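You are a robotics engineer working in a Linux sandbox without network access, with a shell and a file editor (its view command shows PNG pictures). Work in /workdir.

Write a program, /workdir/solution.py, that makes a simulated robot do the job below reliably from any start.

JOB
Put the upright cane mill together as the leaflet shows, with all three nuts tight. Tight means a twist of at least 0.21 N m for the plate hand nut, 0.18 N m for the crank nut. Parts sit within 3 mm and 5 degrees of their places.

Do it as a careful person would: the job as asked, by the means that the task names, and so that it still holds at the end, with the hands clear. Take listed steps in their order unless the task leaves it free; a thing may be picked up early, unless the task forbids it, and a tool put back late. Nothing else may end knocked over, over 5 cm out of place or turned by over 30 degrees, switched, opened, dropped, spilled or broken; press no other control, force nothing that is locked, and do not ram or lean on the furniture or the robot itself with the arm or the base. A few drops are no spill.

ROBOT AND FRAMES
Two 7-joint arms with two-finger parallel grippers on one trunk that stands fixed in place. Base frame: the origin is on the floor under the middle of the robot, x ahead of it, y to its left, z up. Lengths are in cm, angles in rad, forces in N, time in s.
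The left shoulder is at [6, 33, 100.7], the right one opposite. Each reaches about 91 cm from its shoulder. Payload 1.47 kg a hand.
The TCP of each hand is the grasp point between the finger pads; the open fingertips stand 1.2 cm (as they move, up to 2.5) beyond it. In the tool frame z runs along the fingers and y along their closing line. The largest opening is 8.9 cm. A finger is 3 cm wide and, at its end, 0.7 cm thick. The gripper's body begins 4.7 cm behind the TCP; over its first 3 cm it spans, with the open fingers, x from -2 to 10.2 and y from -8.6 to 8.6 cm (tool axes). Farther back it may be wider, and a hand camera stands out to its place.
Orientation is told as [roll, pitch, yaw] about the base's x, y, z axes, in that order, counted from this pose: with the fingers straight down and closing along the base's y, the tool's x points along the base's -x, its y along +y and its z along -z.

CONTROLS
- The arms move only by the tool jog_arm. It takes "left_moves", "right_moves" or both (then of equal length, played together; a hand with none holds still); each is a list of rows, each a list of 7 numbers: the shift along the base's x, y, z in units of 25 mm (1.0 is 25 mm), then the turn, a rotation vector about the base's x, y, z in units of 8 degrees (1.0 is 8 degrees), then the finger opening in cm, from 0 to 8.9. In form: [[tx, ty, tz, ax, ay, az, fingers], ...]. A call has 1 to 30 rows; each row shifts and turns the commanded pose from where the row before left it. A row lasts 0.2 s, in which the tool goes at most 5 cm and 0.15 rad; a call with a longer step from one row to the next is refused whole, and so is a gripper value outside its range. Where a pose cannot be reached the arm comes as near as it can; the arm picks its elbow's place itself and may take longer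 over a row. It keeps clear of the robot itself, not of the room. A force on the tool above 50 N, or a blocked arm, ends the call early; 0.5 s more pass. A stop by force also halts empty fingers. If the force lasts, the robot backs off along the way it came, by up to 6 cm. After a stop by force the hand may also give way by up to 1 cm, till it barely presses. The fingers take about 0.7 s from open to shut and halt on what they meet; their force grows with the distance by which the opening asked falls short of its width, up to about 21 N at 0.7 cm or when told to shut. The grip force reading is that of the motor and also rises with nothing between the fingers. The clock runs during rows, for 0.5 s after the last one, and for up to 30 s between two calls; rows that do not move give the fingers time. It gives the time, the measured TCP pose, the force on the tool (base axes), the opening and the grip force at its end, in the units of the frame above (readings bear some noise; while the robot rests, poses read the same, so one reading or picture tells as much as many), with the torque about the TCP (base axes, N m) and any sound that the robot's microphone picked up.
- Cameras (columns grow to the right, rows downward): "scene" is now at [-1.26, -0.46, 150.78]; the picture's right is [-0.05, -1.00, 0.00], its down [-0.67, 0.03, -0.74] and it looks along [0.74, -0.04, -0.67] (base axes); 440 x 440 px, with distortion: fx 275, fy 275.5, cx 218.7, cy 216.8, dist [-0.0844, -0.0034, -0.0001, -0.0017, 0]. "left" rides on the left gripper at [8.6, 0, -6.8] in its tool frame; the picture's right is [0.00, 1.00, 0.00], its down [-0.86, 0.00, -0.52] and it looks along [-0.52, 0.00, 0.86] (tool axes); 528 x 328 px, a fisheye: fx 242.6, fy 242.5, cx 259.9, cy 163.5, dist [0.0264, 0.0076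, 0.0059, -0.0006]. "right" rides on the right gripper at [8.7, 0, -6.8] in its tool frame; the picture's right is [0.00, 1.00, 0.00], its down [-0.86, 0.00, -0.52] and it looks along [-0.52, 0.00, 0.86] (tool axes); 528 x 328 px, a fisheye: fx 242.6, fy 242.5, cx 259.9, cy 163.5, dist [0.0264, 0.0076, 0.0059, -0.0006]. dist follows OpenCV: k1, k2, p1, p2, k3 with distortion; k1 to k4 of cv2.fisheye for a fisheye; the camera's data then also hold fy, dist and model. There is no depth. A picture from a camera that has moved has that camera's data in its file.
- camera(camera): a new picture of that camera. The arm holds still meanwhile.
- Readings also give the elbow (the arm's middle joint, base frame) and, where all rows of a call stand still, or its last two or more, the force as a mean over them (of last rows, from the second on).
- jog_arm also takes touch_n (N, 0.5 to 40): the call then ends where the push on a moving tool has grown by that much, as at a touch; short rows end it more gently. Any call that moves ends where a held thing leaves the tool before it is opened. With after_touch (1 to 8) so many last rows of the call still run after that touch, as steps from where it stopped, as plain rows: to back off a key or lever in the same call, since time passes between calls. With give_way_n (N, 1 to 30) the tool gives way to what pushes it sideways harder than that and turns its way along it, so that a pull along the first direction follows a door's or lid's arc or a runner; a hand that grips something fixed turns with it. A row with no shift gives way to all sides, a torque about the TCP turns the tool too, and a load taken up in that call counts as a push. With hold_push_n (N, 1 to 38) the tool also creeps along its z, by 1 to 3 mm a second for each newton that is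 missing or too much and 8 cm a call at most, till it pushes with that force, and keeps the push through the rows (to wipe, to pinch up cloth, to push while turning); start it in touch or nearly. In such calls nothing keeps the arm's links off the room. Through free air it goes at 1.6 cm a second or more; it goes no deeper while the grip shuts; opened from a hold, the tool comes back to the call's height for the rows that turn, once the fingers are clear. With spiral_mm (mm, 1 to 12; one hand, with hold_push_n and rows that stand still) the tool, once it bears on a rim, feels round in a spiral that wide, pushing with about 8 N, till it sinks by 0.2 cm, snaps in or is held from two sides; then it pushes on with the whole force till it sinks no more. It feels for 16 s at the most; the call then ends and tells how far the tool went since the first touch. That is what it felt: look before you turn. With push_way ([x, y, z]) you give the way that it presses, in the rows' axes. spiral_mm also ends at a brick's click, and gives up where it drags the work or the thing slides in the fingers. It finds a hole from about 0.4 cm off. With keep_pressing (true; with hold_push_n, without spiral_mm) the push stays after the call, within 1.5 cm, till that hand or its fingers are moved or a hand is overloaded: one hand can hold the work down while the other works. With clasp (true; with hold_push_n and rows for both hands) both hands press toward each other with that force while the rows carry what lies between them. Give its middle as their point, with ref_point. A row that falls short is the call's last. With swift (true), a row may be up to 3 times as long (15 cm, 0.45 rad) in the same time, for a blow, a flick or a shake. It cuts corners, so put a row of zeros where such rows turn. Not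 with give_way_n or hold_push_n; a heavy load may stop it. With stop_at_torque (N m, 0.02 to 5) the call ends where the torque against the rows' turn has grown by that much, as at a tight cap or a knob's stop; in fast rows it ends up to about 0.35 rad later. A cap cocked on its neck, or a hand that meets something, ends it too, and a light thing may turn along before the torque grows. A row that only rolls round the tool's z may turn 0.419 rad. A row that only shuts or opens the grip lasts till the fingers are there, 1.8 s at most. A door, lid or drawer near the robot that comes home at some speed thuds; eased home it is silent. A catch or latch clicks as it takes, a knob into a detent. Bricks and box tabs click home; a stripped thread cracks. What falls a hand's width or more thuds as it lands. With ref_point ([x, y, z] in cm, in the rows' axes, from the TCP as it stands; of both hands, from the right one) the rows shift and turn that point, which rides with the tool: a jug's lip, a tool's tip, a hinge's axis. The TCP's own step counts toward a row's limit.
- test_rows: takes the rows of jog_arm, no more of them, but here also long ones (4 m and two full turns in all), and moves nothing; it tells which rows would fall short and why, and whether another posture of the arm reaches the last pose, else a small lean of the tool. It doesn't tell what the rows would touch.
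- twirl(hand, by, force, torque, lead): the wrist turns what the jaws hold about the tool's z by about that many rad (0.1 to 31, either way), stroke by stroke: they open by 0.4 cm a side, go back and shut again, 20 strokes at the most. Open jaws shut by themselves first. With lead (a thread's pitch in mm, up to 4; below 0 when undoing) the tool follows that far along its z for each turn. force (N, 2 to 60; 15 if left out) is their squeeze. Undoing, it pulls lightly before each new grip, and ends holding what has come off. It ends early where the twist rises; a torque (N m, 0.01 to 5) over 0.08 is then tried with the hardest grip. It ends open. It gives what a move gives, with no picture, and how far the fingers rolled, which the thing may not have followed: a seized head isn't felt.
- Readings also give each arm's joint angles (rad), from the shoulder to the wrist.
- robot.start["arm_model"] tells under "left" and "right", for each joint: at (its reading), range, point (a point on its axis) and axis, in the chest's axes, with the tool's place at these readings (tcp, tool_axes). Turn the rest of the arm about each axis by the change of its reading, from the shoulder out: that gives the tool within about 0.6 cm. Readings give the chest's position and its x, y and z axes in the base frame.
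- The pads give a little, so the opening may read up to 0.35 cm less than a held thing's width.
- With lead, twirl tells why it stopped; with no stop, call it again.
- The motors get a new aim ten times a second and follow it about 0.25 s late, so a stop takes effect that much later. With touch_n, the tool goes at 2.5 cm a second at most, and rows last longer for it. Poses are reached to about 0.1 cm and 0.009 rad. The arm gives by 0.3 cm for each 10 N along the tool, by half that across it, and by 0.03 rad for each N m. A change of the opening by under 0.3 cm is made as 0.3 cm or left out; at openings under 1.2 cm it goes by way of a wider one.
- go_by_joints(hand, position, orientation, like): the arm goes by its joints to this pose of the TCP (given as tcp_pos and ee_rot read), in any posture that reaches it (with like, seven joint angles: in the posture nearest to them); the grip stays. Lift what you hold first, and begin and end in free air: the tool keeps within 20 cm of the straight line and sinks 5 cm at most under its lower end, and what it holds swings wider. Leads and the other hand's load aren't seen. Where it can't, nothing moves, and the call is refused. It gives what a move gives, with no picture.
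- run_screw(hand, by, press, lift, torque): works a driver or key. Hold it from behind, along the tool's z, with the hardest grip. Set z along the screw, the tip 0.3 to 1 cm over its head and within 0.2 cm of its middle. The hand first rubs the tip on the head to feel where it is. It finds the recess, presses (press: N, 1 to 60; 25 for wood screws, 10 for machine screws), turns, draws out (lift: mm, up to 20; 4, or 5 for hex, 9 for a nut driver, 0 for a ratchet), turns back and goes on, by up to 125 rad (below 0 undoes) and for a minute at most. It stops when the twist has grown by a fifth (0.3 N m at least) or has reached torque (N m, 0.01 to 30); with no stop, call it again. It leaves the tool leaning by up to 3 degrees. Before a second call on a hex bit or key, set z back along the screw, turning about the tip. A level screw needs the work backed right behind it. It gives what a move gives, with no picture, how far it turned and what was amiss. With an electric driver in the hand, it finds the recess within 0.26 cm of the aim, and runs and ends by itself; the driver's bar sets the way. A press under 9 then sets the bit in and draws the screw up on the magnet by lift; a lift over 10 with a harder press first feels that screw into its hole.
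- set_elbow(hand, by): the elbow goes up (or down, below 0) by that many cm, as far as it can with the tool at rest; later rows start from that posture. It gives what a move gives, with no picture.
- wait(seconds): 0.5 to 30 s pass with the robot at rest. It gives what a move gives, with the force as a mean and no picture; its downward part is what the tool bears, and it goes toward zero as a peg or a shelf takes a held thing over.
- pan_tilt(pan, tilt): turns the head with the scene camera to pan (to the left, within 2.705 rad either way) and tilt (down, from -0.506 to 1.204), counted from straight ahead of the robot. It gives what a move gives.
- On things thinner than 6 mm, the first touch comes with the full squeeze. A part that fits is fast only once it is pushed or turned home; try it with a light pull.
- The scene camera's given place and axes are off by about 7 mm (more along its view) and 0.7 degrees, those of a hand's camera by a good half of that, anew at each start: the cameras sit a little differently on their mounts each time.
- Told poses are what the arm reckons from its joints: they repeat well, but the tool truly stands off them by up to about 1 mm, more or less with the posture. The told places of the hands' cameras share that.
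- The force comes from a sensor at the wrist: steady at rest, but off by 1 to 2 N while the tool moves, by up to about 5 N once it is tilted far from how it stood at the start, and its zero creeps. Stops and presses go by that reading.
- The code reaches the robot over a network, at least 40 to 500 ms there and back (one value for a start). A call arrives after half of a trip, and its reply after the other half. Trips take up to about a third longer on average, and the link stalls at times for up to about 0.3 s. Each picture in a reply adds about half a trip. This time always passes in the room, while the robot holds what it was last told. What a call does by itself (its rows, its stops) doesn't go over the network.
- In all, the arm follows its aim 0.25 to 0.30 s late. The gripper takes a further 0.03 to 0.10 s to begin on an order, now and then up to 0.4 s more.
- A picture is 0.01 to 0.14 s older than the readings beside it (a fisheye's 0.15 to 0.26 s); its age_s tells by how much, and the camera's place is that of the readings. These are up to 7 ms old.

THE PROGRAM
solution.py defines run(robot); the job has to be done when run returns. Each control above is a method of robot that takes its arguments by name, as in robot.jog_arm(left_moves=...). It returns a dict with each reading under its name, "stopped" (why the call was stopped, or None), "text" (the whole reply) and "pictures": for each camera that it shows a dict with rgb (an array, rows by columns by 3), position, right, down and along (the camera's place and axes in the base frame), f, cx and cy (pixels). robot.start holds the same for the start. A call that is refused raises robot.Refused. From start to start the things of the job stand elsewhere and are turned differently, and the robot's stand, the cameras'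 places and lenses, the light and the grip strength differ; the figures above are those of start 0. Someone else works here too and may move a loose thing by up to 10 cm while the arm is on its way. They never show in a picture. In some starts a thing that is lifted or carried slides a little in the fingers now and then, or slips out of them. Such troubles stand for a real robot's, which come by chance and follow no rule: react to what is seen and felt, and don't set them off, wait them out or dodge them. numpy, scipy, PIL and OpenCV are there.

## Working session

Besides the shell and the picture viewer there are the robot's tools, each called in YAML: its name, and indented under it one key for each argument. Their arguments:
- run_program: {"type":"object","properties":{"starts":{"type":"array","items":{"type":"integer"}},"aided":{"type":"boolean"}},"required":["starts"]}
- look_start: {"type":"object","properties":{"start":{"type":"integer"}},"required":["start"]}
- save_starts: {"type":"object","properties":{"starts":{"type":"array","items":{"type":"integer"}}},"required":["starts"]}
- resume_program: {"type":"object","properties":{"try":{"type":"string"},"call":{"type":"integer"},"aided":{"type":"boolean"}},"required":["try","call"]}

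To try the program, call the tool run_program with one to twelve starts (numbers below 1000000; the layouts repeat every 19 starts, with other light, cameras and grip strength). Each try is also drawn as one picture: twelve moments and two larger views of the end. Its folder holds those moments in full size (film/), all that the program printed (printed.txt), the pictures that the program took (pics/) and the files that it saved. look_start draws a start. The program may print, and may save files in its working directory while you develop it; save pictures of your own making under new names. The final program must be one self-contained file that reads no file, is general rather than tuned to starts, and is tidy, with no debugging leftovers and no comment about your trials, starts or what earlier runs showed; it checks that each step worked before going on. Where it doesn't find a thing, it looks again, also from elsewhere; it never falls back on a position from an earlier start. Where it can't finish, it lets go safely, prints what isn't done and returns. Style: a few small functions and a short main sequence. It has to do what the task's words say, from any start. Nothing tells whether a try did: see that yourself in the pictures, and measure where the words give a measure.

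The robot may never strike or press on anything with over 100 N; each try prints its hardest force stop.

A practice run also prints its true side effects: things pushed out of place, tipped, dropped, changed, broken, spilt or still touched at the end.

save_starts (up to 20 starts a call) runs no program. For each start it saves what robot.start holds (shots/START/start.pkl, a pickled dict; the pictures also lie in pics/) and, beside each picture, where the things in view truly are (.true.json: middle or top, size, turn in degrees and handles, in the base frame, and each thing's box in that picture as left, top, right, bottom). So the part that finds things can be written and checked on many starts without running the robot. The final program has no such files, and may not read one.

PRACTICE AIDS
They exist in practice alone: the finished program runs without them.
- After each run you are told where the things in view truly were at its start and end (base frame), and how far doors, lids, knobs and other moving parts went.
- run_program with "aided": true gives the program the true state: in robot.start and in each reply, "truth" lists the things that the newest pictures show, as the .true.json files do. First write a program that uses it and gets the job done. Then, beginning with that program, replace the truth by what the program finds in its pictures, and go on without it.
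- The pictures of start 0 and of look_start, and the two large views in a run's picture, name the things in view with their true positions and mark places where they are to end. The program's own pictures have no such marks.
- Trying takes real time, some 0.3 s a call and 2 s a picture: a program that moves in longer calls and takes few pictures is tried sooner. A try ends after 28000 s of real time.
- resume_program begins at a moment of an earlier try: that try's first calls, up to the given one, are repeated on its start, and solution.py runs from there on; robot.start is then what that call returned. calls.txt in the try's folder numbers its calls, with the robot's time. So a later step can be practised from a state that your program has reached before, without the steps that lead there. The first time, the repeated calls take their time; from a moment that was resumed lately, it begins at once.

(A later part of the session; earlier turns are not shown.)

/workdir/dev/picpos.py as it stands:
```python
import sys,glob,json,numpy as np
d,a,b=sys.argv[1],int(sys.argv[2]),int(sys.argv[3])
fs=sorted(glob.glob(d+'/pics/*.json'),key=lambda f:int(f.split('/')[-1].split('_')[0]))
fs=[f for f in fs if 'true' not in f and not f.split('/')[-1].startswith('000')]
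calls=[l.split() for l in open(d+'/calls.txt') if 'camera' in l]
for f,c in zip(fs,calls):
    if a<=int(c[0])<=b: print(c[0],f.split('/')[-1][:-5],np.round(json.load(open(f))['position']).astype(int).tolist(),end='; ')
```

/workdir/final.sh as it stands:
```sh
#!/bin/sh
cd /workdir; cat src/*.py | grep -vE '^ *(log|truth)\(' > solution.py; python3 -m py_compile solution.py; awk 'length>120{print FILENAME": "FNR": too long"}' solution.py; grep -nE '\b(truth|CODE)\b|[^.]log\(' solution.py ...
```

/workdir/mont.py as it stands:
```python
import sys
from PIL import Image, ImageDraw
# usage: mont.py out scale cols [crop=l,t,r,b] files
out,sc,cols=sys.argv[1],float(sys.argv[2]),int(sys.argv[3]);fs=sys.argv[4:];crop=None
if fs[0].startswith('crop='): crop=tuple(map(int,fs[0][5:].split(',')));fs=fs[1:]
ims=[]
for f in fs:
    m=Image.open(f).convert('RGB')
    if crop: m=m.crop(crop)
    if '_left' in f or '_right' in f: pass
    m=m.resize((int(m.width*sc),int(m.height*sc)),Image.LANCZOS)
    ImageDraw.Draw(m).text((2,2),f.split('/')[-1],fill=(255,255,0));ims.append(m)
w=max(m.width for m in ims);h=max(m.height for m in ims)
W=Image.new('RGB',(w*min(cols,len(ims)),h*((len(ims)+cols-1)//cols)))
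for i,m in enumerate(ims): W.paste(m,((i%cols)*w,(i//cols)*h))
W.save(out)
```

View /workdir/runs/058_start106/film.png

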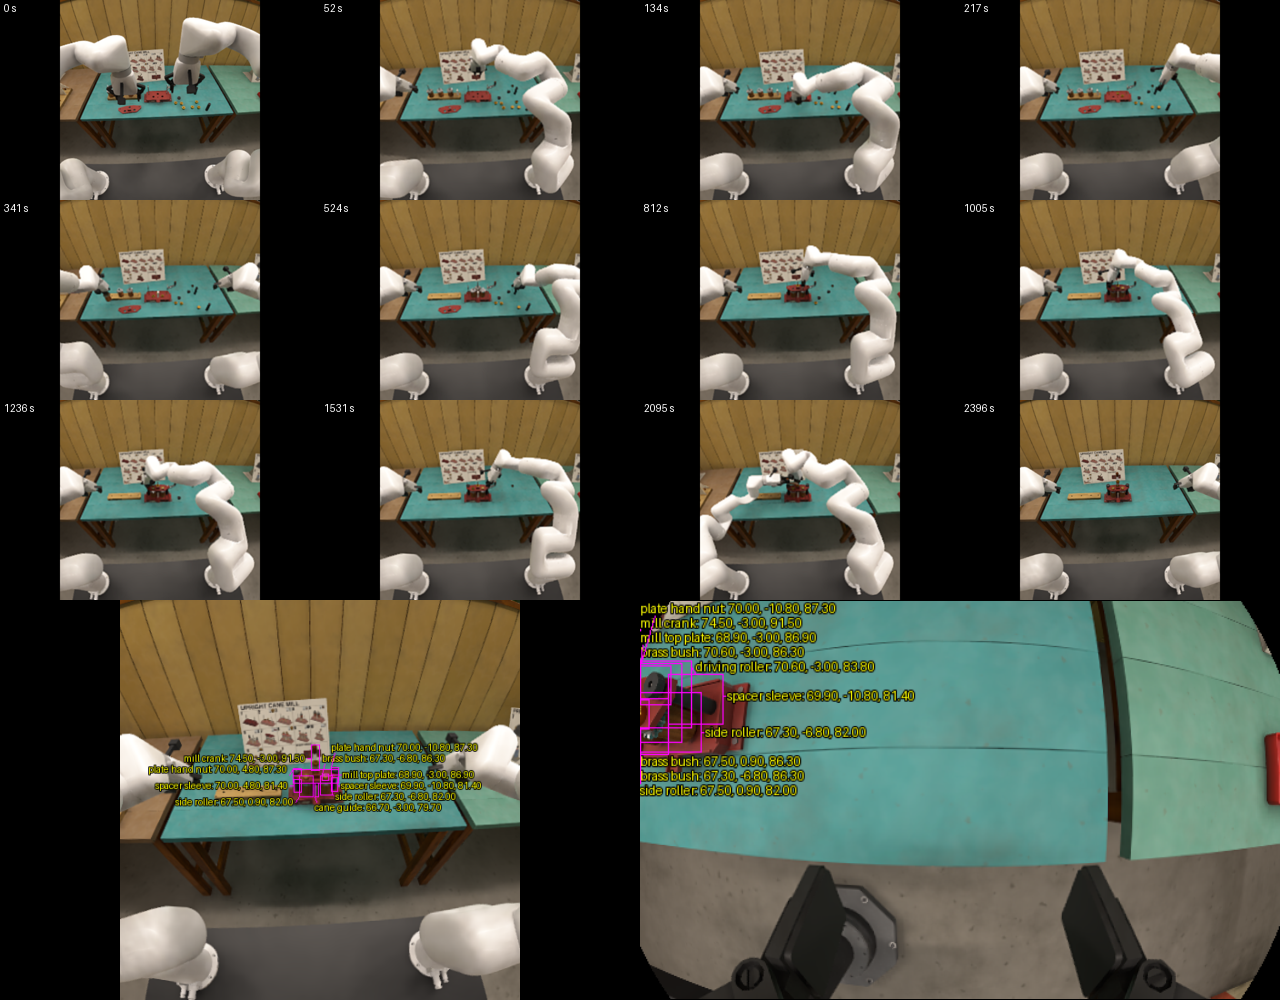

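```bash
cd /workdir && L=$(ls runs/058_start106/pics | grep 'right.png' | sort -n | tail -1); python3 mont.py /tmp/m.png 2 1 crop=120,30,400,230 runs/058_start106/pics/$L; ./final.sh && cp solution.py dev/final_v11.py && rm -rf dev/src_v11 && cp -r src dev/src_v11 && md5sum solution.py
```

```text
1265 solution.py
18f86d9477de3a05de24fb66377c3049  solution.py
```

View /tmp/m.png

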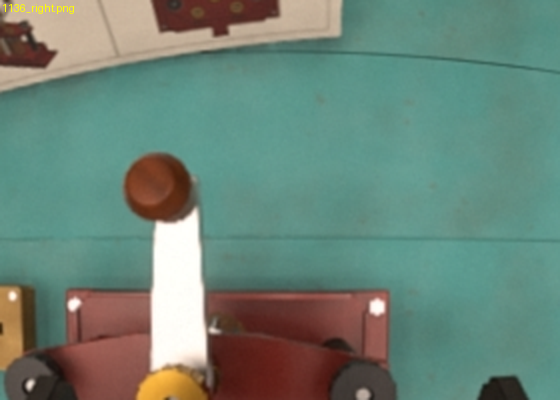

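run_program:
  starts: [108,109,110,111,112,113,114,115,116,117,118,119]

```text
start 108: the program ran to its end; ended at 4682 s after 2057 calls; force stops 0; side effects: none; picture: runs/059_start108/film.png
truly, at the start (base frame, cm): brass bush middle [56.5, -19.2, 75.1], turned -92.0 degrees; brass bush middle [54.4, -30.5, 75.1], turned -82.0 degrees; brass bush middle [53.1, -37.0, 75.1], turned -79.0 degrees; brass bush middle [64.9, -22.0, 75.1], turned -106.0 degrees; brass bush middle [60.1, -27.4, 75.1], turned -75.0 degrees; brass bush middle [63.5, -34.7, 75.1], turned -90.0 degrees; driving roller middle [71.0, 37.5, 81.7], turned -90.0 degrees; side roller middle [71.0, 29.0, 79.9], turned -90.0 degrees; side roller middle [71.0, 20.5, 79.9], turned -90.0 degrees; cane guide middle [71.1, 14.2, 78.6], turned -90.0 degrees; spacer sleeve middle [68.1, -42.8, 78.0], turned -59.0 degrees; spacer sleeve middle [60.3, -44.5, 78.0], turned -122.0 degrees; mill top plate middle [60.8, 25.0, 75.5], turned -98.0 degrees; mill crank middle [76.1, -25.6, 76.7], turned -98.0 degrees; plate hand nut middle [60.4, -13.0, 74.9], turned -94.0 degrees; plate hand nut middle [70.4, -21.2, 74.9], turned -102.0 degrees
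truly, at the end (base frame, cm): brass bush middle [67.4, 0.9, 86.3], turned -68.0 degrees; brass bush middle [67.3, -6.8, 86.3], turned 6.0 degrees; brass bush middle [70.7, -3.0, 86.3], turned -127.0 degrees; driving roller middle [70.7, -3.1, 83.8], turned -96.0 degrees; side roller middle [67.5, 0.9, 82.0], turned 2.0 degrees; side roller middle [67.3, -6.7, 82.0], turned -82.0 degrees; cane guide middle [66.7, -3.0, 79.7], turned -90.0 degrees; spacer sleeve middle [70.0, 4.8, 81.4], turned -175.0 degrees; spacer sleeve middle [69.9, -10.8, 81.4], turned -93.0 degrees; mill top plate middle [68.9, -3.0, 86.9], turned -90.0 degrees; mill crank middle [74.5, -3.0, 91.5], turned 1.0 degrees; plate hand nut middle [70.0, -10.8, 87.3], turned -45.0 degrees; plate hand nut middle [70.0, 4.8, 87.3], turned -67.0 degrees; crank nut middle [70.7, -3.1, 90.8], turned 134.0 degrees
Trying anew to fit the roller: the roller that comes next is not to be seen
Trying anew to fit the roller: the roller is not between the fingers
Trying anew to fit the roller: the roller is not between the fingers
Trying anew to fit the roller: the roller that comes next is not to be seen
Trying anew to fit the roller: the roller that comes next is not to be seen
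Trying anew to fit the roller: the roller that comes next is not to be seen
Trying anew to fit the roller: the roller that comes next is not to be seen
Trying anew to fit the roller: the roller that comes next is not to be seen
Trying anew to fit the spacer sleeve: stopped in row 16 (right hand): the held thing left the tool; the commanded pose is now the measured one
Trying anew to fit the bush: stopped in row 12 (right hand): the held thing left the tool; the commanded pose is now the measured one
Trying anew to fit the bush: stopped in row 6 (right hand): the held thing left the tool; the commanded pose is now the measured one
Trying anew to fit the bush: the bush is not between the fingers
The mill is put together and its three nuts are tight.

start 109: the program ran to its end; ended at 2401 s after 1024 calls; force stops 0; side effects: none; picture: runs/059_start109/film.png
truly, at the start (base frame, cm): brass bush middle [61.6, -18.1, 75.1], turned -106.0 degrees; brass bush middle [56.3, -27.2, 75.1], turned -101.0 degrees; brass bush middle [58.2, -33.5, 75.1], turned -80.0 degrees; brass bush middle [53.2, -14.2, 75.1], turned -99.0 degrees; brass bush middle [61.0, -24.4, 75.1], turned -90.0 degrees; brass bush middle [63.7, -32.9, 75.1], turned -93.0 degrees; driving roller middle [71.0, 37.5, 81.7], turned -90.0 degrees; side roller middle [71.0, 29.0, 79.9], turned -90.0 degrees; side roller middle [71.0, 20.5, 79.9], turned -90.0 degrees; cane guide middle [71.1, 14.2, 78.6], turned -90.0 degrees; spacer sleeve middle [60.1, -47.1, 78.0], turned -122.0 degrees; spacer sleeve middle [69.6, -45.3, 78.0], turned -125.0 degrees; mill top plate middle [57.4, 25.8, 75.5], turned -92.0 degrees; mill crank middle [83.3, -26.8, 76.7], turned -90.0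 degrees; plate hand nut middle [58.8, -12.8, 74.9], turned -101.0 degrees; plate hand nut middle [76.9, -26.3, 74.9], turned -105.0 degrees
truly, at the end (base frame, cm): brass bush middle [67.3, -6.7, 86.3], turned 10.0 degrees; brass bush middle [70.7, -3.0, 86.3], turned -90.0 degrees; brass bush middle [67.5, 0.9, 86.3], turned -18.0 degrees; driving roller middle [70.6, -3.0, 83.8], turned -96.0 degrees; side roller middle [67.3, -6.8, 82.0], turned -105.0 degrees; side roller middle [67.5, 0.9, 82.0], turned -99.0 degrees; cane guide middle [66.7, -3.0, 79.7], turned -90.0 degrees; spacer sleeve middle [70.0, -10.8, 81.4], turned -94.0 degrees; spacer sleeve middle [70.0, 4.8, 81.4], turned -100.0 degrees; mill top plate middle [69.0, -3.0, 86.9], turned -90.0 degrees; mill crank middle [74.5, -3.0, 91.5], turned 0.0 degrees; plate hand nut middle [70.0, -10.8, 87.3], turned -33.0 degrees; plate hand nut middle [70.0, 4.8, 87.3], turned -62.0 degrees; crank nut middle [70.7, -3.0, 90.8], turned 113.0 degrees
Trying anew to fit the top plate: the top plate is not between the fingers
The mill is put together and its three nuts are tight.

start 110: the program ran to its end; ended at 2126 s after 985 calls; force stops 0; side effects: none; picture: runs/059_start110/film.png
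truly, at the start (base frame, cm): brass bush middle [52.8, -12.7, 75.1], turned -90.0 degrees; brass bush middle [57.4, -22.8, 75.1], turned -80.0 degrees; brass bush middle [53.3, -33.2, 75.1], turned -111.0 degrees; brass bush middle [60.6, -13.5, 75.1], turned -72.0 degrees; brass bush middle [62.5, -21.8, 75.1], turned -65.0 degrees; brass bush middle [62.2, -35.3, 75.1], turned -54.0 degrees; driving roller middle [71.0, 37.5, 81.7], turned -90.0 degrees; side roller middle [71.0, 29.0, 79.9], turned -90.0 degrees; side roller middle [71.0, 20.5, 79.9], turned -90.0 degrees; cane guide middle [71.1, 14.2, 78.6], turned -90.0 degrees; spacer sleeve middle [52.4, -44.3, 78.0], turned -84.0 degrees; spacer sleeve middle [70.1, -40.9, 78.0], turned -121.0 degrees; mill top plate middle [59.3, 21.5, 75.5], turned -110.0 degrees; mill crank middle [80.3, -29.2, 76.7], turned -71.0 degrees; plate hand nut middle [70.8, -19.0, 74.9], turned -91.0 degrees; plate hand nut middle [71.6, -29.9, 74.9], turned -118.0 degrees
truly, at the end (base frame, cm): brass bush middle [67.3, -6.8, 86.3], turned -7.0 degrees; brass bush middle [67.5, 0.9, 86.3], turned 18.0 degrees; brass bush middle [70.7, -3.0, 86.3], turned -54.0 degrees; driving roller middle [70.6, -3.0, 83.8], turned -96.0 degrees; side roller middle [67.3, -6.8, 82.0], turned -106.0 degrees; side roller middle [67.5, 0.9, 82.0], turned -100.0 degrees; cane guide middle [66.8, -3.0, 79.7], turned -90.0 degrees; spacer sleeve middle [69.9, -10.8, 81.4], turned -61.0 degrees; spacer sleeve middle [70.1, 4.8, 81.4], turned -94.0 degrees; mill top plate middle [69.0, -3.0, 86.9], turned -90.0 degrees; mill crank middle [74.5, -3.0, 91.5], turned 0.0 degrees; plate hand nut middle [70.0, -10.8, 87.3], turned -91.0 degrees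; plate hand nut middle [70.0, 4.8, 87.3], turned -76.0 degrees; crank nut middle [70.6, -3.0, 90.8], turned 108.0 degrees
The mill is put together and its three nuts are tight.

start 111: the program ran to its end; ended at 2222 s after 1030 calls; force stops 0; side effects: none; picture: runs/059_start111/film.png
truly, at the start (base frame, cm): brass bush middle [61.7, -16.2, 75.1], turned -63.0 degrees; brass bush middle [57.6, -28.4, 75.1], turned -69.0 degrees; brass bush middle [54.9, -35.5, 75.1], turned -96.0 degrees; brass bush middle [53.5, -21.1, 75.1], turned -117.0 degrees; brass bush middle [63.4, -23.9, 75.1], turned -109.0 degrees; brass bush middle [64.4, -30.8, 75.1], turned -109.0 degrees; driving roller middle [71.0, 37.5, 81.7], turned -90.0 degrees; side roller middle [71.0, 29.0, 79.9], turned -90.0 degrees; side roller middle [71.0, 20.5, 79.9], turned -90.0 degrees; cane guide middle [71.1, 14.2, 78.6], turned -90.0 degrees; spacer sleeve middle [69.1, -38.2, 78.0], turned -124.0 degrees; spacer sleeve middle [72.8, -45.3, 78.0], turned -119.0 degrees; mill top plate middle [58.2, 26.8, 75.5], turned -70.0 degrees; mill crank middle [85.5, -25.3, 76.7], turned -104.0 degrees; plate hand nut middle [71.8, -20.7, 74.9], turned -57.0 degrees; plate hand nut middle [76.1, -30.7, 74.9], turned -91.0 degrees
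truly, at the end (base frame, cm): brass bush middle [67.4, 0.9, 86.3], turned -72.0 degrees; brass bush middle [70.6, -3.0, 86.3], turned -91.0 degrees; brass bush middle [67.2, -6.8, 86.3], turned -54.0 degrees; driving roller middle [70.6, -3.0, 83.8], turned -96.0 degrees; side roller middle [67.3, -6.8, 82.0], turned -106.0 degrees; side roller middle [67.4, 0.9, 82.0], turned -99.0 degrees; cane guide middle [66.8, -3.0, 79.7], turned -90.0 degrees; spacer sleeve middle [70.0, 4.8, 81.4], turned -94.0 degrees; spacer sleeve middle [70.0, -10.8, 81.4], turned -96.0 degrees; mill top plate middle [68.9, -3.0, 86.9], turned -90.0 degrees; mill crank middle [74.5, -3.0, 91.5], turned 0.0 degrees; plate hand nut middle [70.0, -10.8, 87.3], turned -27.0 degrees; plate hand nut middle [70.0, 4.8, 87.3], turned -53.0 degrees; crank nut middle [70.6, -3.0, 90.9], turned 132.0 degrees
Trying anew to fit the top plate: the top plate is not between the fingers
The mill is put together and its three nuts are tight.

start 112: the program ran to its end; ended at 2009 s after 995 calls; force stops 0; side effects: none; picture: runs/059_start112/film.png
truly, at the start (base frame, cm): brass bush middle [53.0, -24.3, 75.1], turned -78.0 degrees; brass bush middle [58.1, -22.7, 75.1], turned -73.0 degrees; brass bush middle [53.3, -35.3, 75.1], turned -111.0 degrees; brass bush middle [57.9, -9.7, 75.1], turned -113.0 degrees; brass bush middle [60.3, -29.5, 75.1], turned -111.0 degrees; brass bush middle [60.5, -34.1, 75.1], turned -87.0 degrees; driving roller middle [71.0, 37.5, 81.7], turned -90.0 degrees; side roller middle [71.0, 29.0, 79.9], turned -90.0 degrees; side roller middle [71.0, 20.5, 79.9], turned -90.0 degrees; cane guide middle [71.1, 14.2, 78.6], turned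 -90.0 degrees; spacer sleeve middle [58.9, -45.2, 78.0], turned -97.0 degrees; spacer sleeve middle [58.0, -39.0, 78.0], turned -52.0 degrees; mill top plate middle [58.1, 24.4, 75.5], turned -108.0 degrees; mill crank middle [75.9, -23.1, 76.7], turned -81.0 degrees; plate hand nut middle [67.3, -21.0, 74.9], turned -111.0 degrees; plate hand nut middle [70.2, -26.8, 74.9], turned -91.0 degrees
truly, at the end (base frame, cm): brass bush middle [67.4, 0.9, 86.3], turned -100.0 degrees; brass bush middle [70.6, -3.0, 86.3], turned -20.0 degrees; brass bush middle [67.3, -6.7, 86.3], turned -4.0 degrees; driving roller middle [70.6, -3.0, 83.8], turned -96.0 degrees; side roller middle [67.3, -6.8, 82.0], turned -106.0 degrees; side roller middle [67.5, 0.9, 82.0], turned -100.0 degrees; cane guide middle [66.8, -3.0, 79.7], turned -90.0 degrees; spacer sleeve middle [70.0, -10.7, 81.4], turned -81.0 degrees; spacer sleeve middle [70.1, 4.8, 81.4], turned -30.0 degrees; mill top plate middle [68.9, -3.0, 86.9], turned -90.0 degrees; mill crank middle [74.5, -3.0, 91.5], turned 0.0 degrees; plate hand nut middle [70.0, -10.8, 87.3], turned -69.0 degrees; plate hand nut middle [70.0, 4.8, 87.3], turned -70.0 degrees; crank nut middle [70.6, -3.0, 90.8], turned 148.0 degrees
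The mill is put together and its three nuts are tight.

start 113: the program ran to its end; ended at 3024 s after 1337 calls; force stops 0; side effects: none; picture: runs/059_start113/film.png
truly, at the start (base frame, cm): brass bush middle [59.3, -16.7, 75.1], turned -70.0 degrees; brass bush middle [52.6, -22.6, 75.1], turned -106.0 degrees; brass bush middle [57.6, -31.9, 75.1], turned -71.0 degrees; brass bush middle [54.4, -15.1, 75.1], turned -110.0 degrees; brass bush middle [74.7, -23.4, 75.1], turned -69.0 degrees; brass bush middle [64.3, -31.5, 75.1], turned -126.0 degrees; driving roller middle [71.0, 37.5, 81.7], turned -90.0 degrees; side roller middle [71.0, 29.0, 79.9], turned -90.0 degrees; side roller middle [71.0, 20.5, 79.9], turned -90.0 degrees; cane guide middle [71.1, 14.2, 78.6], turned -90.0 degrees; spacer sleeve middle [60.5, -36.5, 78.0], turned -84.0 degrees; spacer sleeve middle [52.7, -42.4, 78.0], turned -128.0 degrees; mill top plate middle [60.8, 23.3, 75.5], turned -96.0 degrees; mill crank middle [78.3, -14.8, 76.7], turned -94.0 degrees; plate hand nut middle [66.8, -24.6, 74.9], turned -70.0 degrees; plate hand nut middle [76.3, -29.5, 74.9], turned -110.0 degrees
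truly, at the end (base frame, cm): brass bush middle [67.3, -6.8, 86.3], turned 7.0 degrees; brass bush middle [67.4, 0.9, 86.3], turned -31.0 degrees; brass bush middle [70.6, -3.0, 86.3], turned -129.0 degrees; driving roller middle [70.6, -3.0, 83.8], turned -6.0 degrees; side roller middle [67.3, -6.8, 82.0], turned -94.0 degrees; side roller middle [67.4, 0.9, 82.0], turned -86.0 degrees; cane guide middle [66.7, -3.0, 79.7], turned -90.0 degrees; spacer sleeve middle [70.0, -10.9, 81.4], turned -21.0 degrees; spacer sleeve middle [70.0, 4.8, 81.4], turned -102.0 degrees; mill top plate middle [68.9, -3.0, 86.9], turned -90.0 degrees; mill crank middle [74.5, -3.0, 91.5], turned 1.0 degrees; plate hand nut middle [70.0, 4.8, 87.3], turned -23.0 degrees; plate hand nut middle [70.0, -10.8, 87.3], turned 60.0 degrees; crank nut middle [70.6, -3.0, 90.8], turned 146.0 degrees
Trying anew to fit the roller: stopped in row 15 (left hand): the held thing left the tool; the commanded pose is now the measured one
Trying anew to fit the spacer sleeve: stopped in row 14 (right hand): the held thing left the tool; the commanded pose is now the measured one
Trying anew to fit the plate hand nut: stopped in row 6 (right hand): the held thing left the tool; the commanded pose is now the measured one
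Trying anew to tighten the plate hand nut: the plate hand nut is not on its thread
Trying anew to tighten the plate hand nut: the plate hand nut is not on its thread
Trying anew to fit the plate hand nut: no plate hand nut is to be seen
Trying anew to fit the crank: stopped in row 7 (right hand): the held thing left the tool; the commanded pose is now the measured one
The mill is put together and its three nuts are tight.

start 114: the program ran to its end; ended at 2169 s after 1020 calls; force stops 0; side effects: none; picture: runs/059_start114/film.png
truly, at the start (base frame, cm): brass bush middle [52.9, -11.2, 75.1], turned -80.0 degrees; brass bush middle [52.3, -24.3, 75.1], turned -90.0 degrees; brass bush middle [53.7, -32.9, 75.1], turned -89.0 degrees; brass bush middle [70.2, -18.2, 75.1], turned -93.0 degrees; brass bush middle [61.0, -20.8, 75.1], turned -92.0 degrees; brass bush middle [64.7, -31.9, 75.1], turned -90.0 degrees; driving roller middle [71.0, 37.5, 81.7], turned -90.0 degrees; side roller middle [71.0, 29.0, 79.9], turned -90.0 degrees; side roller middle [71.0, 20.5, 79.9], turned -90.0 degrees; cane guide middle [71.1, 14.2, 78.6], turned -90.0 degrees; spacer sleeve middle [66.0, -46.6, 78.0], turned -72.0 degrees; spacer sleeve middle [72.2, -33.9, 78.0], turned -100.0 degrees; mill top plate middle [60.7, 27.4, 75.5], turned -92.0 degrees; mill crank middle [77.0, -21.6, 76.7], turned -121.0 degrees; plate hand nut middle [58.1, -14.2, 74.9], turned -68.0 degrees; plate hand nut middle [67.5, -25.1, 74.9], turned -121.0 degrees
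truly, at the end (base frame, cm): brass bush middle [67.5, 0.9, 86.3], turned -2.0 degrees; brass bush middle [70.7, -3.1, 86.3], turned -84.0 degrees; brass bush middle [67.3, -6.8, 86.3], turned -68.0 degrees; driving roller middle [70.7, -3.0, 83.8], turned -96.0 degrees; side roller middle [67.3, -6.8, 82.0], turned -106.0 degrees; side roller middle [67.5, 0.9, 82.0], turned -100.0 degrees; cane guide middle [66.8, -3.0, 79.7], turned -90.0 degrees; spacer sleeve middle [70.0, -10.7, 81.4], turned -40.0 degrees; spacer sleeve middle [70.0, 4.8, 81.4], turned -87.0 degrees; mill top plate middle [69.0, -3.0, 86.9], turned -90.0 degrees; mill crank middle [74.5, -3.0, 91.5], turned 0.0 degrees; plate hand nut middle [70.0, -10.8, 87.3], turned -27.0 degrees; plate hand nut middle [70.0, 4.8, 87.3], turned -80.0 degrees; crank nut middle [70.7, -3.0, 90.8], turned 102.0 degrees
Trying anew to fit the bush: the bush is no longer where it was
The mill is put together and its three nuts are tight.

start 115: the program ran to its end; ended at 2290 s after 1021 calls; force stops 0; side effects: none; picture: runs/059_start115/film.png
truly, at the start (base frame, cm): brass bush middle [56.3, -24.1, 75.1], turned -80.0 degrees; brass bush middle [61.2, -16.3, 75.1], turned -75.0 degrees; brass bush middle [52.8, -30.8, 75.1], turned -99.0 degrees; brass bush middle [64.0, -24.2, 75.1], turned -85.0 degrees; brass bush middle [57.8, -29.3, 75.1], turned -103.0 degrees; brass bush middle [65.2, -37.6, 75.1], turned -70.0 degrees; driving roller middle [71.0, 37.5, 81.7], turned -90.0 degrees; side roller middle [71.0, 29.0, 79.9], turned -90.0 degrees; side roller middle [71.0, 20.5, 79.9], turned -90.0 degrees; cane guide middle [71.1, 14.2, 78.6], turned -90.0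 degrees; spacer sleeve middle [52.1, -37.6, 78.0], turned -87.0 degrees; spacer sleeve middle [53.8, -41.9, 78.0], turned -124.0 degrees; mill top plate middle [60.1, 24.0, 75.5], turned -94.0 degrees; mill crank middle [79.9, -26.6, 76.7], turned -98.0 degrees; plate hand nut middle [70.0, -23.6, 74.9], turned -89.0 degrees; plate hand nut middle [72.4, -31.1, 74.9], turned -67.0 degrees
truly, at the end (base frame, cm): brass bush middle [67.5, 0.9, 86.3], turned -86.0 degrees; brass bush middle [67.3, -6.8, 86.3], turned -19.0 degrees; brass bush middle [70.6, -3.0, 86.3], turned -91.0 degrees; driving roller middle [70.6, -3.1, 83.8], turned -97.0 degrees; side roller middle [67.3, -6.8, 82.0], turned -106.0 degrees; side roller middle [67.5, 0.9, 82.0], turned -100.0 degrees; cane guide middle [66.8, -3.0, 79.7], turned -90.0 degrees; spacer sleeve middle [70.1, 4.8, 81.4], turned -13.0 degrees; spacer sleeve middle [70.0, -10.8, 81.4], turned -96.0 degrees; mill top plate middle [69.0, -3.0, 86.9], turned -90.0 degrees; mill crank middle [74.5, -3.0, 91.5], turned 0.0 degrees; plate hand nut middle [70.0, -10.8, 87.3], turned -47.0 degrees; plate hand nut middle [70.0, 4.8, 87.3], turned -24.0 degrees; crank nut middle [70.6, -3.1, 90.8], turned 96.0 degrees
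The mill is put together and its three nuts are tight.

start 116: the program ran to its end; ended at 2196 s after 1093 calls; force stops 0; side effects: none; picture: runs/059_start116/film.png
truly, at the start (base frame, cm): brass bush middle [53.2, -13.4, 75.1], turned -113.0 degrees; brass bush middle [54.4, -29.6, 75.1], turned -83.0 degrees; brass bush middle [52.0, -34.4, 75.1], turned -91.0 degrees; brass bush middle [59.7, -14.1, 75.1], turned -72.0 degrees; brass bush middle [62.4, -26.2, 75.1], turned -98.0 degrees; brass bush middle [63.3, -31.3, 75.1], turned -118.0 degrees; driving roller middle [71.0, 37.5, 81.7], turned -90.0 degrees; side roller middle [71.0, 29.0, 79.9], turned -90.0 degrees; side roller middle [71.0, 20.5, 79.9], turned -90.0 degrees; cane guide middle [71.1, 14.2, 78.6], turned -90.0 degrees; spacer sleeve middle [57.6, -40.1, 78.0], turned -121.0 degrees; spacer sleeve middle [63.1, -45.2, 78.0], turned -67.0 degrees; mill top plate middle [55.9, 24.5, 75.5], turned -84.0 degrees; mill crank middle [79.9, -18.1, 76.7], turned -61.0 degrees; plate hand nut middle [67.1, -20.8, 74.9], turned -108.0 degrees; plate hand nut middle [71.1, -30.4, 74.9], turned -58.0 degrees
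truly, at the end (base frame, cm): brass bush middle [67.3, -6.8, 86.3], turned -26.0 degrees; brass bush middle [67.5, 0.9, 86.3], turned 11.0 degrees; brass bush middle [70.7, -3.0, 86.3], turned -54.0 degrees; driving roller middle [70.6, -3.1, 83.8], turned -96.0 degrees; side roller middle [67.3, -6.8, 82.0], turned -106.0 degrees; side roller middle [67.5, 0.9, 82.0], turned -100.0 degrees; cane guide middle [66.8, -3.0, 79.7], turned -90.0 degrees; spacer sleeve middle [70.0, 4.7, 81.4], turned -74.0 degrees; spacer sleeve middle [70.0, -10.8, 81.4], turned -49.0 degrees; mill top plate middle [69.0, -3.0, 86.9], turned -90.0 degrees; mill crank middle [74.5, -3.0, 91.5], turned 0.0 degrees; plate hand nut middle [70.0, -10.8, 87.3], turned -64.0 degrees; plate hand nut middle [70.0, 4.8, 87.3], turned -22.0 degrees; crank nut middle [70.6, -3.1, 90.8], turned 134.0 degrees
Trying anew to fit the bush: the bush is no longer where it was
Trying anew to fit the bush: stopped in row 6 (right hand): the held thing left the tool; the commanded pose is now the measured one
The mill is put together and its three nuts are tight.

start 117: the program ran to its end; ended at 2439 s after 1028 calls; force stops 0; side effects: none; picture: runs/059_start117/film.png
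truly, at the start (base frame, cm): brass bush middle [57.0, -16.9, 75.1], turned -64.0 degrees; brass bush middle [54.9, -22.2, 75.1], turned -121.0 degrees; brass bush middle [52.5, -32.4, 75.1], turned -93.0 degrees; brass bush middle [59.9, -23.5, 75.1], turned -113.0 degrees; brass bush middle [74.8, -32.3, 75.1], turned -82.0 degrees; brass bush middle [58.2, -34.5, 75.1], turned -85.0 degrees; driving roller middle [71.0, 37.5, 81.7], turned -90.0 degrees; side roller middle [71.0, 29.0, 79.9], turned -90.0 degrees; side roller middle [71.0, 20.5, 79.9], turned -90.0 degrees; cane guide middle [71.1, 14.2, 78.6], turned -90.0 degrees; spacer sleeve middle [56.2, -44.2, 78.0], turned -67.0 degrees; spacer sleeve middle [73.1, -43.2, 78.0], turned -56.0 degrees; mill top plate middle [59.1, 19.6, 75.5], turned -83.0 degrees; mill crank middle [76.1, -23.3, 76.7], turned -101.0 degrees; plate hand nut middle [69.3, -19.9, 74.9], turned -76.0 degrees; plate hand nut middle [67.3, -25.9, 74.9], turned -85.0 degrees
truly, at the end (base frame, cm): brass bush middle [67.5, 0.9, 86.3], turned 18.0 degrees; brass bush middle [70.7, -3.0, 86.3], turned -163.0 degrees; brass bush middle [67.3, -6.8, 86.3], turned -54.0 degrees; driving roller middle [70.7, -3.0, 83.8], turned -96.0 degrees; side roller middle [67.3, -6.7, 82.0], turned -108.0 degrees; side roller middle [67.5, 0.9, 82.0], turned -100.0 degrees; cane guide middle [66.8, -3.0, 79.7], turned -90.0 degrees; spacer sleeve middle [69.9, -10.8, 81.4], turned -51.0 degrees; spacer sleeve middle [70.0, 4.8, 81.4], turned -41.0 degrees; mill top plate middle [69.0, -3.0, 86.9], turned -90.0 degrees; mill crank middle [74.6, -3.0, 91.5], turned 0.0 degrees; plate hand nut middle [70.0, -10.8, 87.3], turned -56.0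 degrees; plate hand nut middle [70.0, 4.8, 87.3], turned -82.0 degrees; crank nut middle [70.7, -3.0, 90.8], turned 143.0 degrees
Trying anew to fit the bush: the bush is no longer where it was
The mill is put together and its three nuts are tight.

start 118: the program ran to its end; ended at 2297 s after 1065 calls; force stops 0; side effects: none; picture: runs/059_start118/film.png
truly, at the start (base frame, cm): brass bush middle [54.4, -14.8, 75.1], turned -118.0 degrees; brass bush middle [54.5, -25.3, 75.1], turned -127.0 degrees; brass bush middle [56.2, -35.2, 75.1], turned -87.0 degrees; brass bush middle [59.9, -12.7, 75.1], turned -83.0 degrees; brass bush middle [61.4, -27.4, 75.1], turned -92.0 degrees; brass bush middle [61.0, -33.2, 75.1], turned -80.0 degrees; driving roller middle [71.0, 37.5, 81.7], turned -90.0 degrees; side roller middle [71.0, 29.0, 79.9], turned -90.0 degrees; side roller middle [71.0, 20.5, 79.9], turned -90.0 degrees; cane guide middle [71.1, 14.2, 78.6], turned -90.0 degrees; spacer sleeve middle [52.2, -45.9, 78.0], turned -94.0 degrees; spacer sleeve middle [70.9, -35.6, 78.0], turned -101.0 degrees; mill top plate middle [58.3, 24.5, 75.5], turned -92.0 degrees; mill crank middle [76.7, -31.3, 76.7], turned -83.0 degrees; plate hand nut middle [70.4, -19.4, 74.9], turned -63.0 degrees; plate hand nut middle [71.1, -29.2, 74.9], turned -111.0 degrees
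truly, at the end (base frame, cm): brass bush middle [67.4, 0.9, 86.3], turned -39.0 degrees; brass bush middle [67.3, -6.8, 86.3], turned 14.0 degrees; brass bush middle [70.7, -3.0, 86.3], turned -89.0 degrees; driving roller middle [70.7, -3.0, 83.8], turned -95.0 degrees; side roller middle [67.3, -6.7, 82.0], turned -107.0 degrees; side roller middle [67.5, 0.9, 82.0], turned -100.0 degrees; cane guide middle [66.8, -3.0, 79.7], turned -90.0 degrees; spacer sleeve middle [70.0, -10.8, 81.4], turned -78.0 degrees; spacer sleeve middle [70.0, 4.8, 81.4], turned -92.0 degrees; mill top plate middle [69.0, -3.0, 86.9], turned -90.0 degrees; mill crank middle [74.5, -3.0, 91.5], turned 0.0 degrees; plate hand nut middle [70.0, -10.8, 87.3], turned -50.0 degrees; plate hand nut middle [70.0, 4.8, 87.3], turned -68.0 degrees; crank nut middle [70.7, -3.0, 90.8], turned 148.0 degrees
Trying anew to fit the bush: stopped in row 6 (right hand): the held thing left the tool; the commanded pose is now the measured one
Trying anew to fit the crank: stopped in row 6 (right hand): the held thing left the tool; the commanded pose is now the measured one
The mill is put together and its three nuts are tight.

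start 119: the program ran to its end; ended at 2637 s after 1261 calls; force stops 0; side effects: none; picture: runs/059_start119/film.png
truly, at the start (base frame, cm): brass bush middle [57.0, -9.8, 75.1], turned -117.0 degrees; brass bush middle [51.9, -30.1, 75.1], turned -90.0 degrees; brass bush middle [56.6, -26.2, 75.1], turned -92.0 degrees; brass bush middle [62.7, -23.1, 75.1], turned -95.0 degrees; brass bush middle [58.7, -18.0, 75.1], turned -68.0 degrees; brass bush middle [64.0, -31.7, 75.1], turned -66.0 degrees; driving roller middle [71.0, 37.5, 81.7], turned -90.0 degrees; side roller middle [71.0, 29.0, 79.9], turned -90.0 degrees; side roller middle [71.0, 20.5, 79.9], turned -90.0 degrees; cane guide middle [71.1, 14.2, 78.6], turned -90.0 degrees; spacer sleeve middle [58.1, -41.3, 78.0], turned -101.0 degrees; spacer sleeve middle [56.7, -32.8, 78.0], turned -64.0 degrees; mill top plate middle [56.7, 20.2, 75.5], turned -90.0 degrees; mill crank middle [75.3, -26.9, 76.7], turned -81.0 degrees; plate hand nut middle [70.6, -18.3, 74.9], turned -90.0 degrees; plate hand nut middle [69.3, -25.5, 74.9], turned -122.0 degrees
truly, at the end (base frame, cm): brass bush middle [57.0, -9.8, 75.1], turned -117.0 degrees; brass bush middle [67.4, -6.8, 77.3], turned -90.0 degrees; brass bush middle [56.6, -26.2, 75.1], turned -92.0 degrees; brass bush middle [62.7, -23.1, 75.1], turned -95.0 degrees; brass bush middle [67.4, 0.9, 77.3], turned -70.0 degrees; brass bush middle [70.6, -2.9, 77.3], turned -70.0 degrees; driving roller middle [70.1, -4.0, 84.2], turned -83.0 degrees; side roller middle [71.0, 29.0, 79.9], turned -90.0 degrees; side roller middle [71.0, 20.5, 79.9], turned -90.0 degrees; cane guide middle [66.7, -3.0, 79.7], turned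 -90.0 degrees; spacer sleeve middle [58.1, -41.3, 78.0], turned -101.0 degrees; spacer sleeve middle [56.7, -32.8, 78.0], turned -64.0 degrees; mill top plate middle [56.7, 20.2, 75.5], turned -90.0 degrees; mill crank middle [75.3, -26.9, 76.7], turned -81.0 degrees; plate hand nut middle [70.6, -18.3, 74.9], turned -90.0 degrees; plate hand nut middle [69.3, -25.5, 74.9], turned -122.0 degrees
Trying anew to fit the roller: the roller is not seen in its seat
Trying anew to fit the roller: the roller that comes next is not to be seen
Trying anew to fit the roller: the roller that comes next is not to be seen
Trying anew to fit the roller: the roller that comes next is not to be seen
Trying anew to fit the roller: the roller that comes next is not to be seen
Trying anew to fit the roller: the roller that comes next is not to be seen
Trying anew to fit the roller: the roller that comes next is not to be seen
Trying anew to fit the roller: the roller that comes next is not to be seen
Trying anew to fit the roller: the roller that comes next is not to be seen
Trying anew to fit the roller: the roller that comes next is not to be seen
Trying anew to fit the roller: the roller that comes next is not to be seen
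Trying anew to fit the roller: the roller that comes next is not to be seen
Stopped: cannot fit the roller. Not done: fit the roller, fit the roller, fit the roller, fit the spacer sleeve, fit the spacer sleeve, fit the top plate, fit the bush, fit the bush, fit the bush, fit the plate hand nut, tighten the plate hand nut, fit the plate hand nut, tighten the plate hand nut, fit the crank, turn aside the crank, fit the crank nut, tighten the crank nut, turn back the crank
```

```bash
cd /workdir; python3 dev/picpos.py runs/059_start119 85 215; echo; echo; awk '$1>=168 && $1<=195' runs/059_start119/calls.txt | tr '\n' ';'; echo; echo; python3 dev/picpos.py runs/059_start108 155 400; echo; echo; python3 dev/picpos.py runs/059_start113 600 900
```

```text
87 110_right [59, -30, 89]; 95 120_right [74, -7, 97]; 102 128_right [60, -7, 110]; 105 132_right [56, -24, 110]; 108 135_right [69, -31, 110]; 111 139_right [66, -18, 89]; 121 150_right [74, 1, 92]; 128 158_right [60, 1, 110]; 133 163_left [56, 18, 110]; 136 167_left [69, 25, 110]; 139 170_left [72, 14, 98]; 148 180_left [73, -3, 96]; 158 192_left [60, -3, 110]; 161 195_left [56, 18, 110]; 164 198_left [69, 25, 110]; 167 202_left [71, 37, 103]; 168 203_left [71, 37, 103]; 181 217_left [76, -3, 101]; 197 236_left [64, -3, 110]; 200 239_left [76, 1, 110]; 203 242_left [71, -3, 110]; 207 246_left [64, -3, 110]; 210 250_left [76, 1, 110]; 213 253_left [71, -3, 110]; 

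168 283.2 s camera;169 285.0 s jog_arm;170 287.0 s jog_arm;171 288.6 s jog_arm;172 289.9 s jog_arm;173 292.1 s jog_arm;174 293.7 s jog_arm;175 295.7 s jog_arm;176 297.2 s jog_arm;177 300.8 s jog_arm;178 302.1 s jog_arm;179 304.1 s jog_arm;180 305.7 s jog_arm;181 305.7 s camera;182 306.9 s jog_arm;183 310.0 s jog_arm;184 316.7 s jog_arm;185 318.1 s jog_arm;186 319.5 s jog_arm;187 338.2 s jog_arm;188 339.3 s jog_arm;189 340.8 s jog_arm;190 357.9 s jog_arm;191 359.1 s jog_arm;192 360.6 s jog_arm;193 361.9 s jog_arm;194 363.9 s jog_arm;195 365.6 s go_by_joints;

160 194_left [60, -3, 110]; 163 197_left [55, 18, 110]; 166 200_left [68, 25, 110]; 169 204_left [71, 29, 103]; 170 205_left [71, 29, 103]; 178 213_left [71, 20, 103]; 179 214_left [71, 20, 103]; 188 224_left [64, -3, 110]; 191 227_left [76, 1, 110]; 194 231_left [71, -3, 110]; 197 234_left [56, 18, 110]; 200 237_left [68, 25, 110]; 203 240_left [54, -1, 110]; 206 244_left [50, 30, 110]; 209 247_left [74, 11, 110]; 212 250_left [75, 38, 110]; 215 253_left [62, 44, 110]; 218 257_left [71, -3, 110]; 221 260_left [57, -14, 110]; 224 264_left [67, 39, 110]; 227 267_left [68, 14, 110]; 230 270_left [70, 24, 110]; 239 280_left [63, -3, 110]; 242 284_left [76, 1, 110]; 245 287_left [70, -3, 110]; 248 290_left [55, 18, 110]; 251 293_left [68, 25, 110]; 254 296_left [54, -1, 110]; 257 299_left [50, 30, 110]; 260 303_left [74, 11, 110]; 263 306_left [75, 38, 110]; 266 309_left [61, 44, 110]; 269 312_left [71, -3, 110]; 272 316_left [57, -14, 110]; 275 320_left [67, 40, 110]; 278 323_left [68, 15, 110]; 281 326_left [70, 25, 110]; 290 336_left [64, -3, 110]; 293 339_left [76, 1, 110]; 296 342_left [70, -3, 110]; 301 348_right [55, -24, 110]; 304 351_right [68, -31, 110]; 307 354_right [53, -5, 110]; 310 357_right [49, -36, 110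]; 313 360_right [74, -17, 110]; 316 363_right [74, -44, 110]; 319 367_right [61, -50, 110]; 322 370_right [71, -3, 110]; 325 373_right [57, 8, 110]; 328 377_right [42, -18, 97]; 332 381_right [44, 7, 97]; 336 385_right [46, -3, 97]; 343 392_left [56, 18, 110]; 346 396_left [68, 25, 110]; 349 399_left [53, -1, 110]; 352 402_left [50, 30, 110]; 355 405_left [75, 11, 110]; 358 408_left [75, 38, 110]; 361 411_left [62, 44, 110]; 364 414_left [72, -3, 110]; 367 418_left [57, -14, 110]; 370 421_left [67, 40, 110]; 373 424_left [68, 15, 110]; 376 428_left [70, 25, 110]; 391 444_left [52, 16, 110]; 394 447_left [53, -9, 110]; 397 450_left [55, 1, 110]; 400 454_left [56, 18, 110]; 

609 669_right [72, 9, 103]; 616 676_right [63, 5, 110]; 733 797_right [63, 5, 110]; 736 800_right [55, -24, 110]; 739 803_right [68, -31, 110]; 742 806_right [81, -29, 89]; 753 817_right [63, -11, 110]; 756 820_right [75, -15, 110]; 759 823_right [70, -11, 110]; 776 841_right [63, -11, 110]; 779 844_right [75, -15, 110]; 782 847_right [70, -11, 110]; 785 850_right [55, -24, 110]; 788 853_right [68, -31, 110]; 791 856_right [53, -5, 110]; 794 859_right [49, -36, 110]; 797 862_right [74, -17, 110]; 800 865_right [74, -44, 110]; 803 868_right [61, -50, 110]; 806 871_right [71, -3, 110]; 809 874_right [57, 8, 110]; 813 878_right [63, -11, 110]; 816 881_right [75, -15, 110]; 819 885_right [70, -11, 110]; 822 888_right [55, -24, 110]; 825 891_right [68, -31, 110]; 828 894_right [53, -5, 110]; 831 897_right [49, -36, 110]; 834 900_right [74, -17, 110]; 837 903_right [74, -44, 110]; 840 906_right [61, -50, 110]; 843 909_right [71, -3, 110]; 846 912_right [58, 8, 110]; 849 915_right [46, -23, 110]; 852 918_right [47, 2, 110]; 855 922_right [50, -8, 110]; 858 925_right [51, -36, 110]; 861 928_right [52, -11, 110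]; 864 931_right [54, -21, 110]; 877 944_right [52, -14, 110]; 880 947_right [53, 11, 110]; 883 950_right [55, 1, 110]; 896 964_right [52, -14, 110]; 899 967_right [53, 11, 110]; 
```

```bash
cd /workdir && A=runs/059_start119/pics; B=runs/059_start108/pics; C=runs/059_start113/pics; python3 mont.py /tmp/m.png 1 3 $A/192_left.png $A/217_left.png $A/242_left.png $B/197_left.png $B/200_left.png $B/264_left.png $C/817_right.png $C/823_right.png $C/850_right.png; ls runs/059_start118/pics | grep left.png | sort -n | sed -n '16,22p'
```

```text
248_left.png
251_left.png
252_left.png
266_left.png
274_left.png
277_left.png
278_left.png
```

View /tmp/m.png

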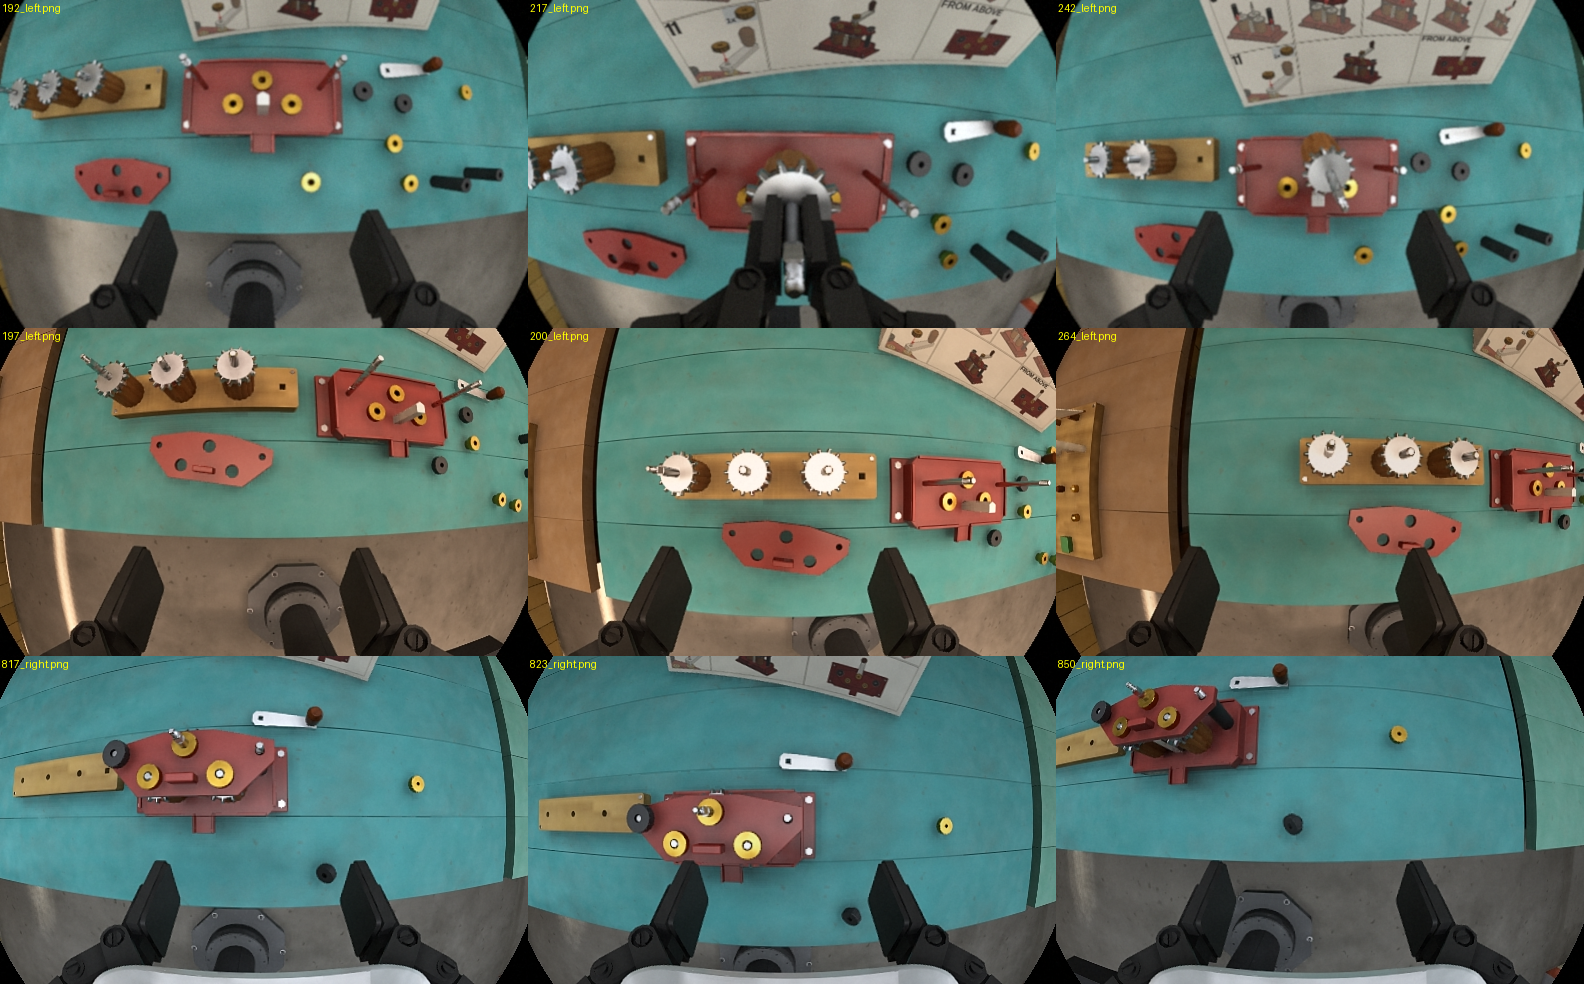

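```bash
cd /workdir && A=runs/059_start119/pics; B=runs/059_start108/pics; N=$(python3 dev/picpos.py runs/059_start115 150 200 | tr ';' '\n' | grep -E '\[7[56], -3, 10[01]\]' | head -1 | awk '{print $2}'); echo $N; python3 mont.py /tmp/m.png 1 3 $A/217_left.png runs/059_start115/pics/$N.png $A/236_left.png $B/428_left.png $B/450_left.png $B/454_left.png; md5sum solution.py dev/final_v11.py runs/059_start119/solution.py; grep -nE 'open\(|truth|imwrite|start [0-9]|runs/' solution.py; grep -n '#' solution.py | cut -c1-150
```

```text
227_left
18f86d9477de3a05de24fb66377c3049  solution.py
18f86d9477de3a05de24fb66377c3049  dev/final_v11.py
18f86d9477de3a05de24fb66377c3049  runs/059_start119/solution.py
16:# The mill, counted from the mouth of the driving roller's socket; x points away from the spout.
21:LEDGES = -BASE_HEIGHT, -1.1, 0.0, 7.5, PLATE_TOP  # what a part can fall on: table, rack, base, gears, plate
24:# A part is located by its upper face, height above its foot. It is held at hold above its foot, across its width.
37:# A fallen part: the slopes its axis can rest at, and its sections (from, to, radius, material) from where it is held.
48:# A step of the leaflet; seat is where the part's foot belongs, in the mill's axes.
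91:# ---------------------------------------------------------------- seeing
420:# ---------------------------------------------------------------- moving
654:# ---------------------------------------------------------------- handling parts
855:# ---------------------------------------------------------------- picking up what has fallen
922:        cost += skew == 90 and shove != 0 and tilt != 0  # only a raised corner of the fingers may bear
936:    drawn_in = (width - 2) ** 2 / 37  # the fingertips swing back as they open
1006:# ---------------------------------------------------------------- the steps
```

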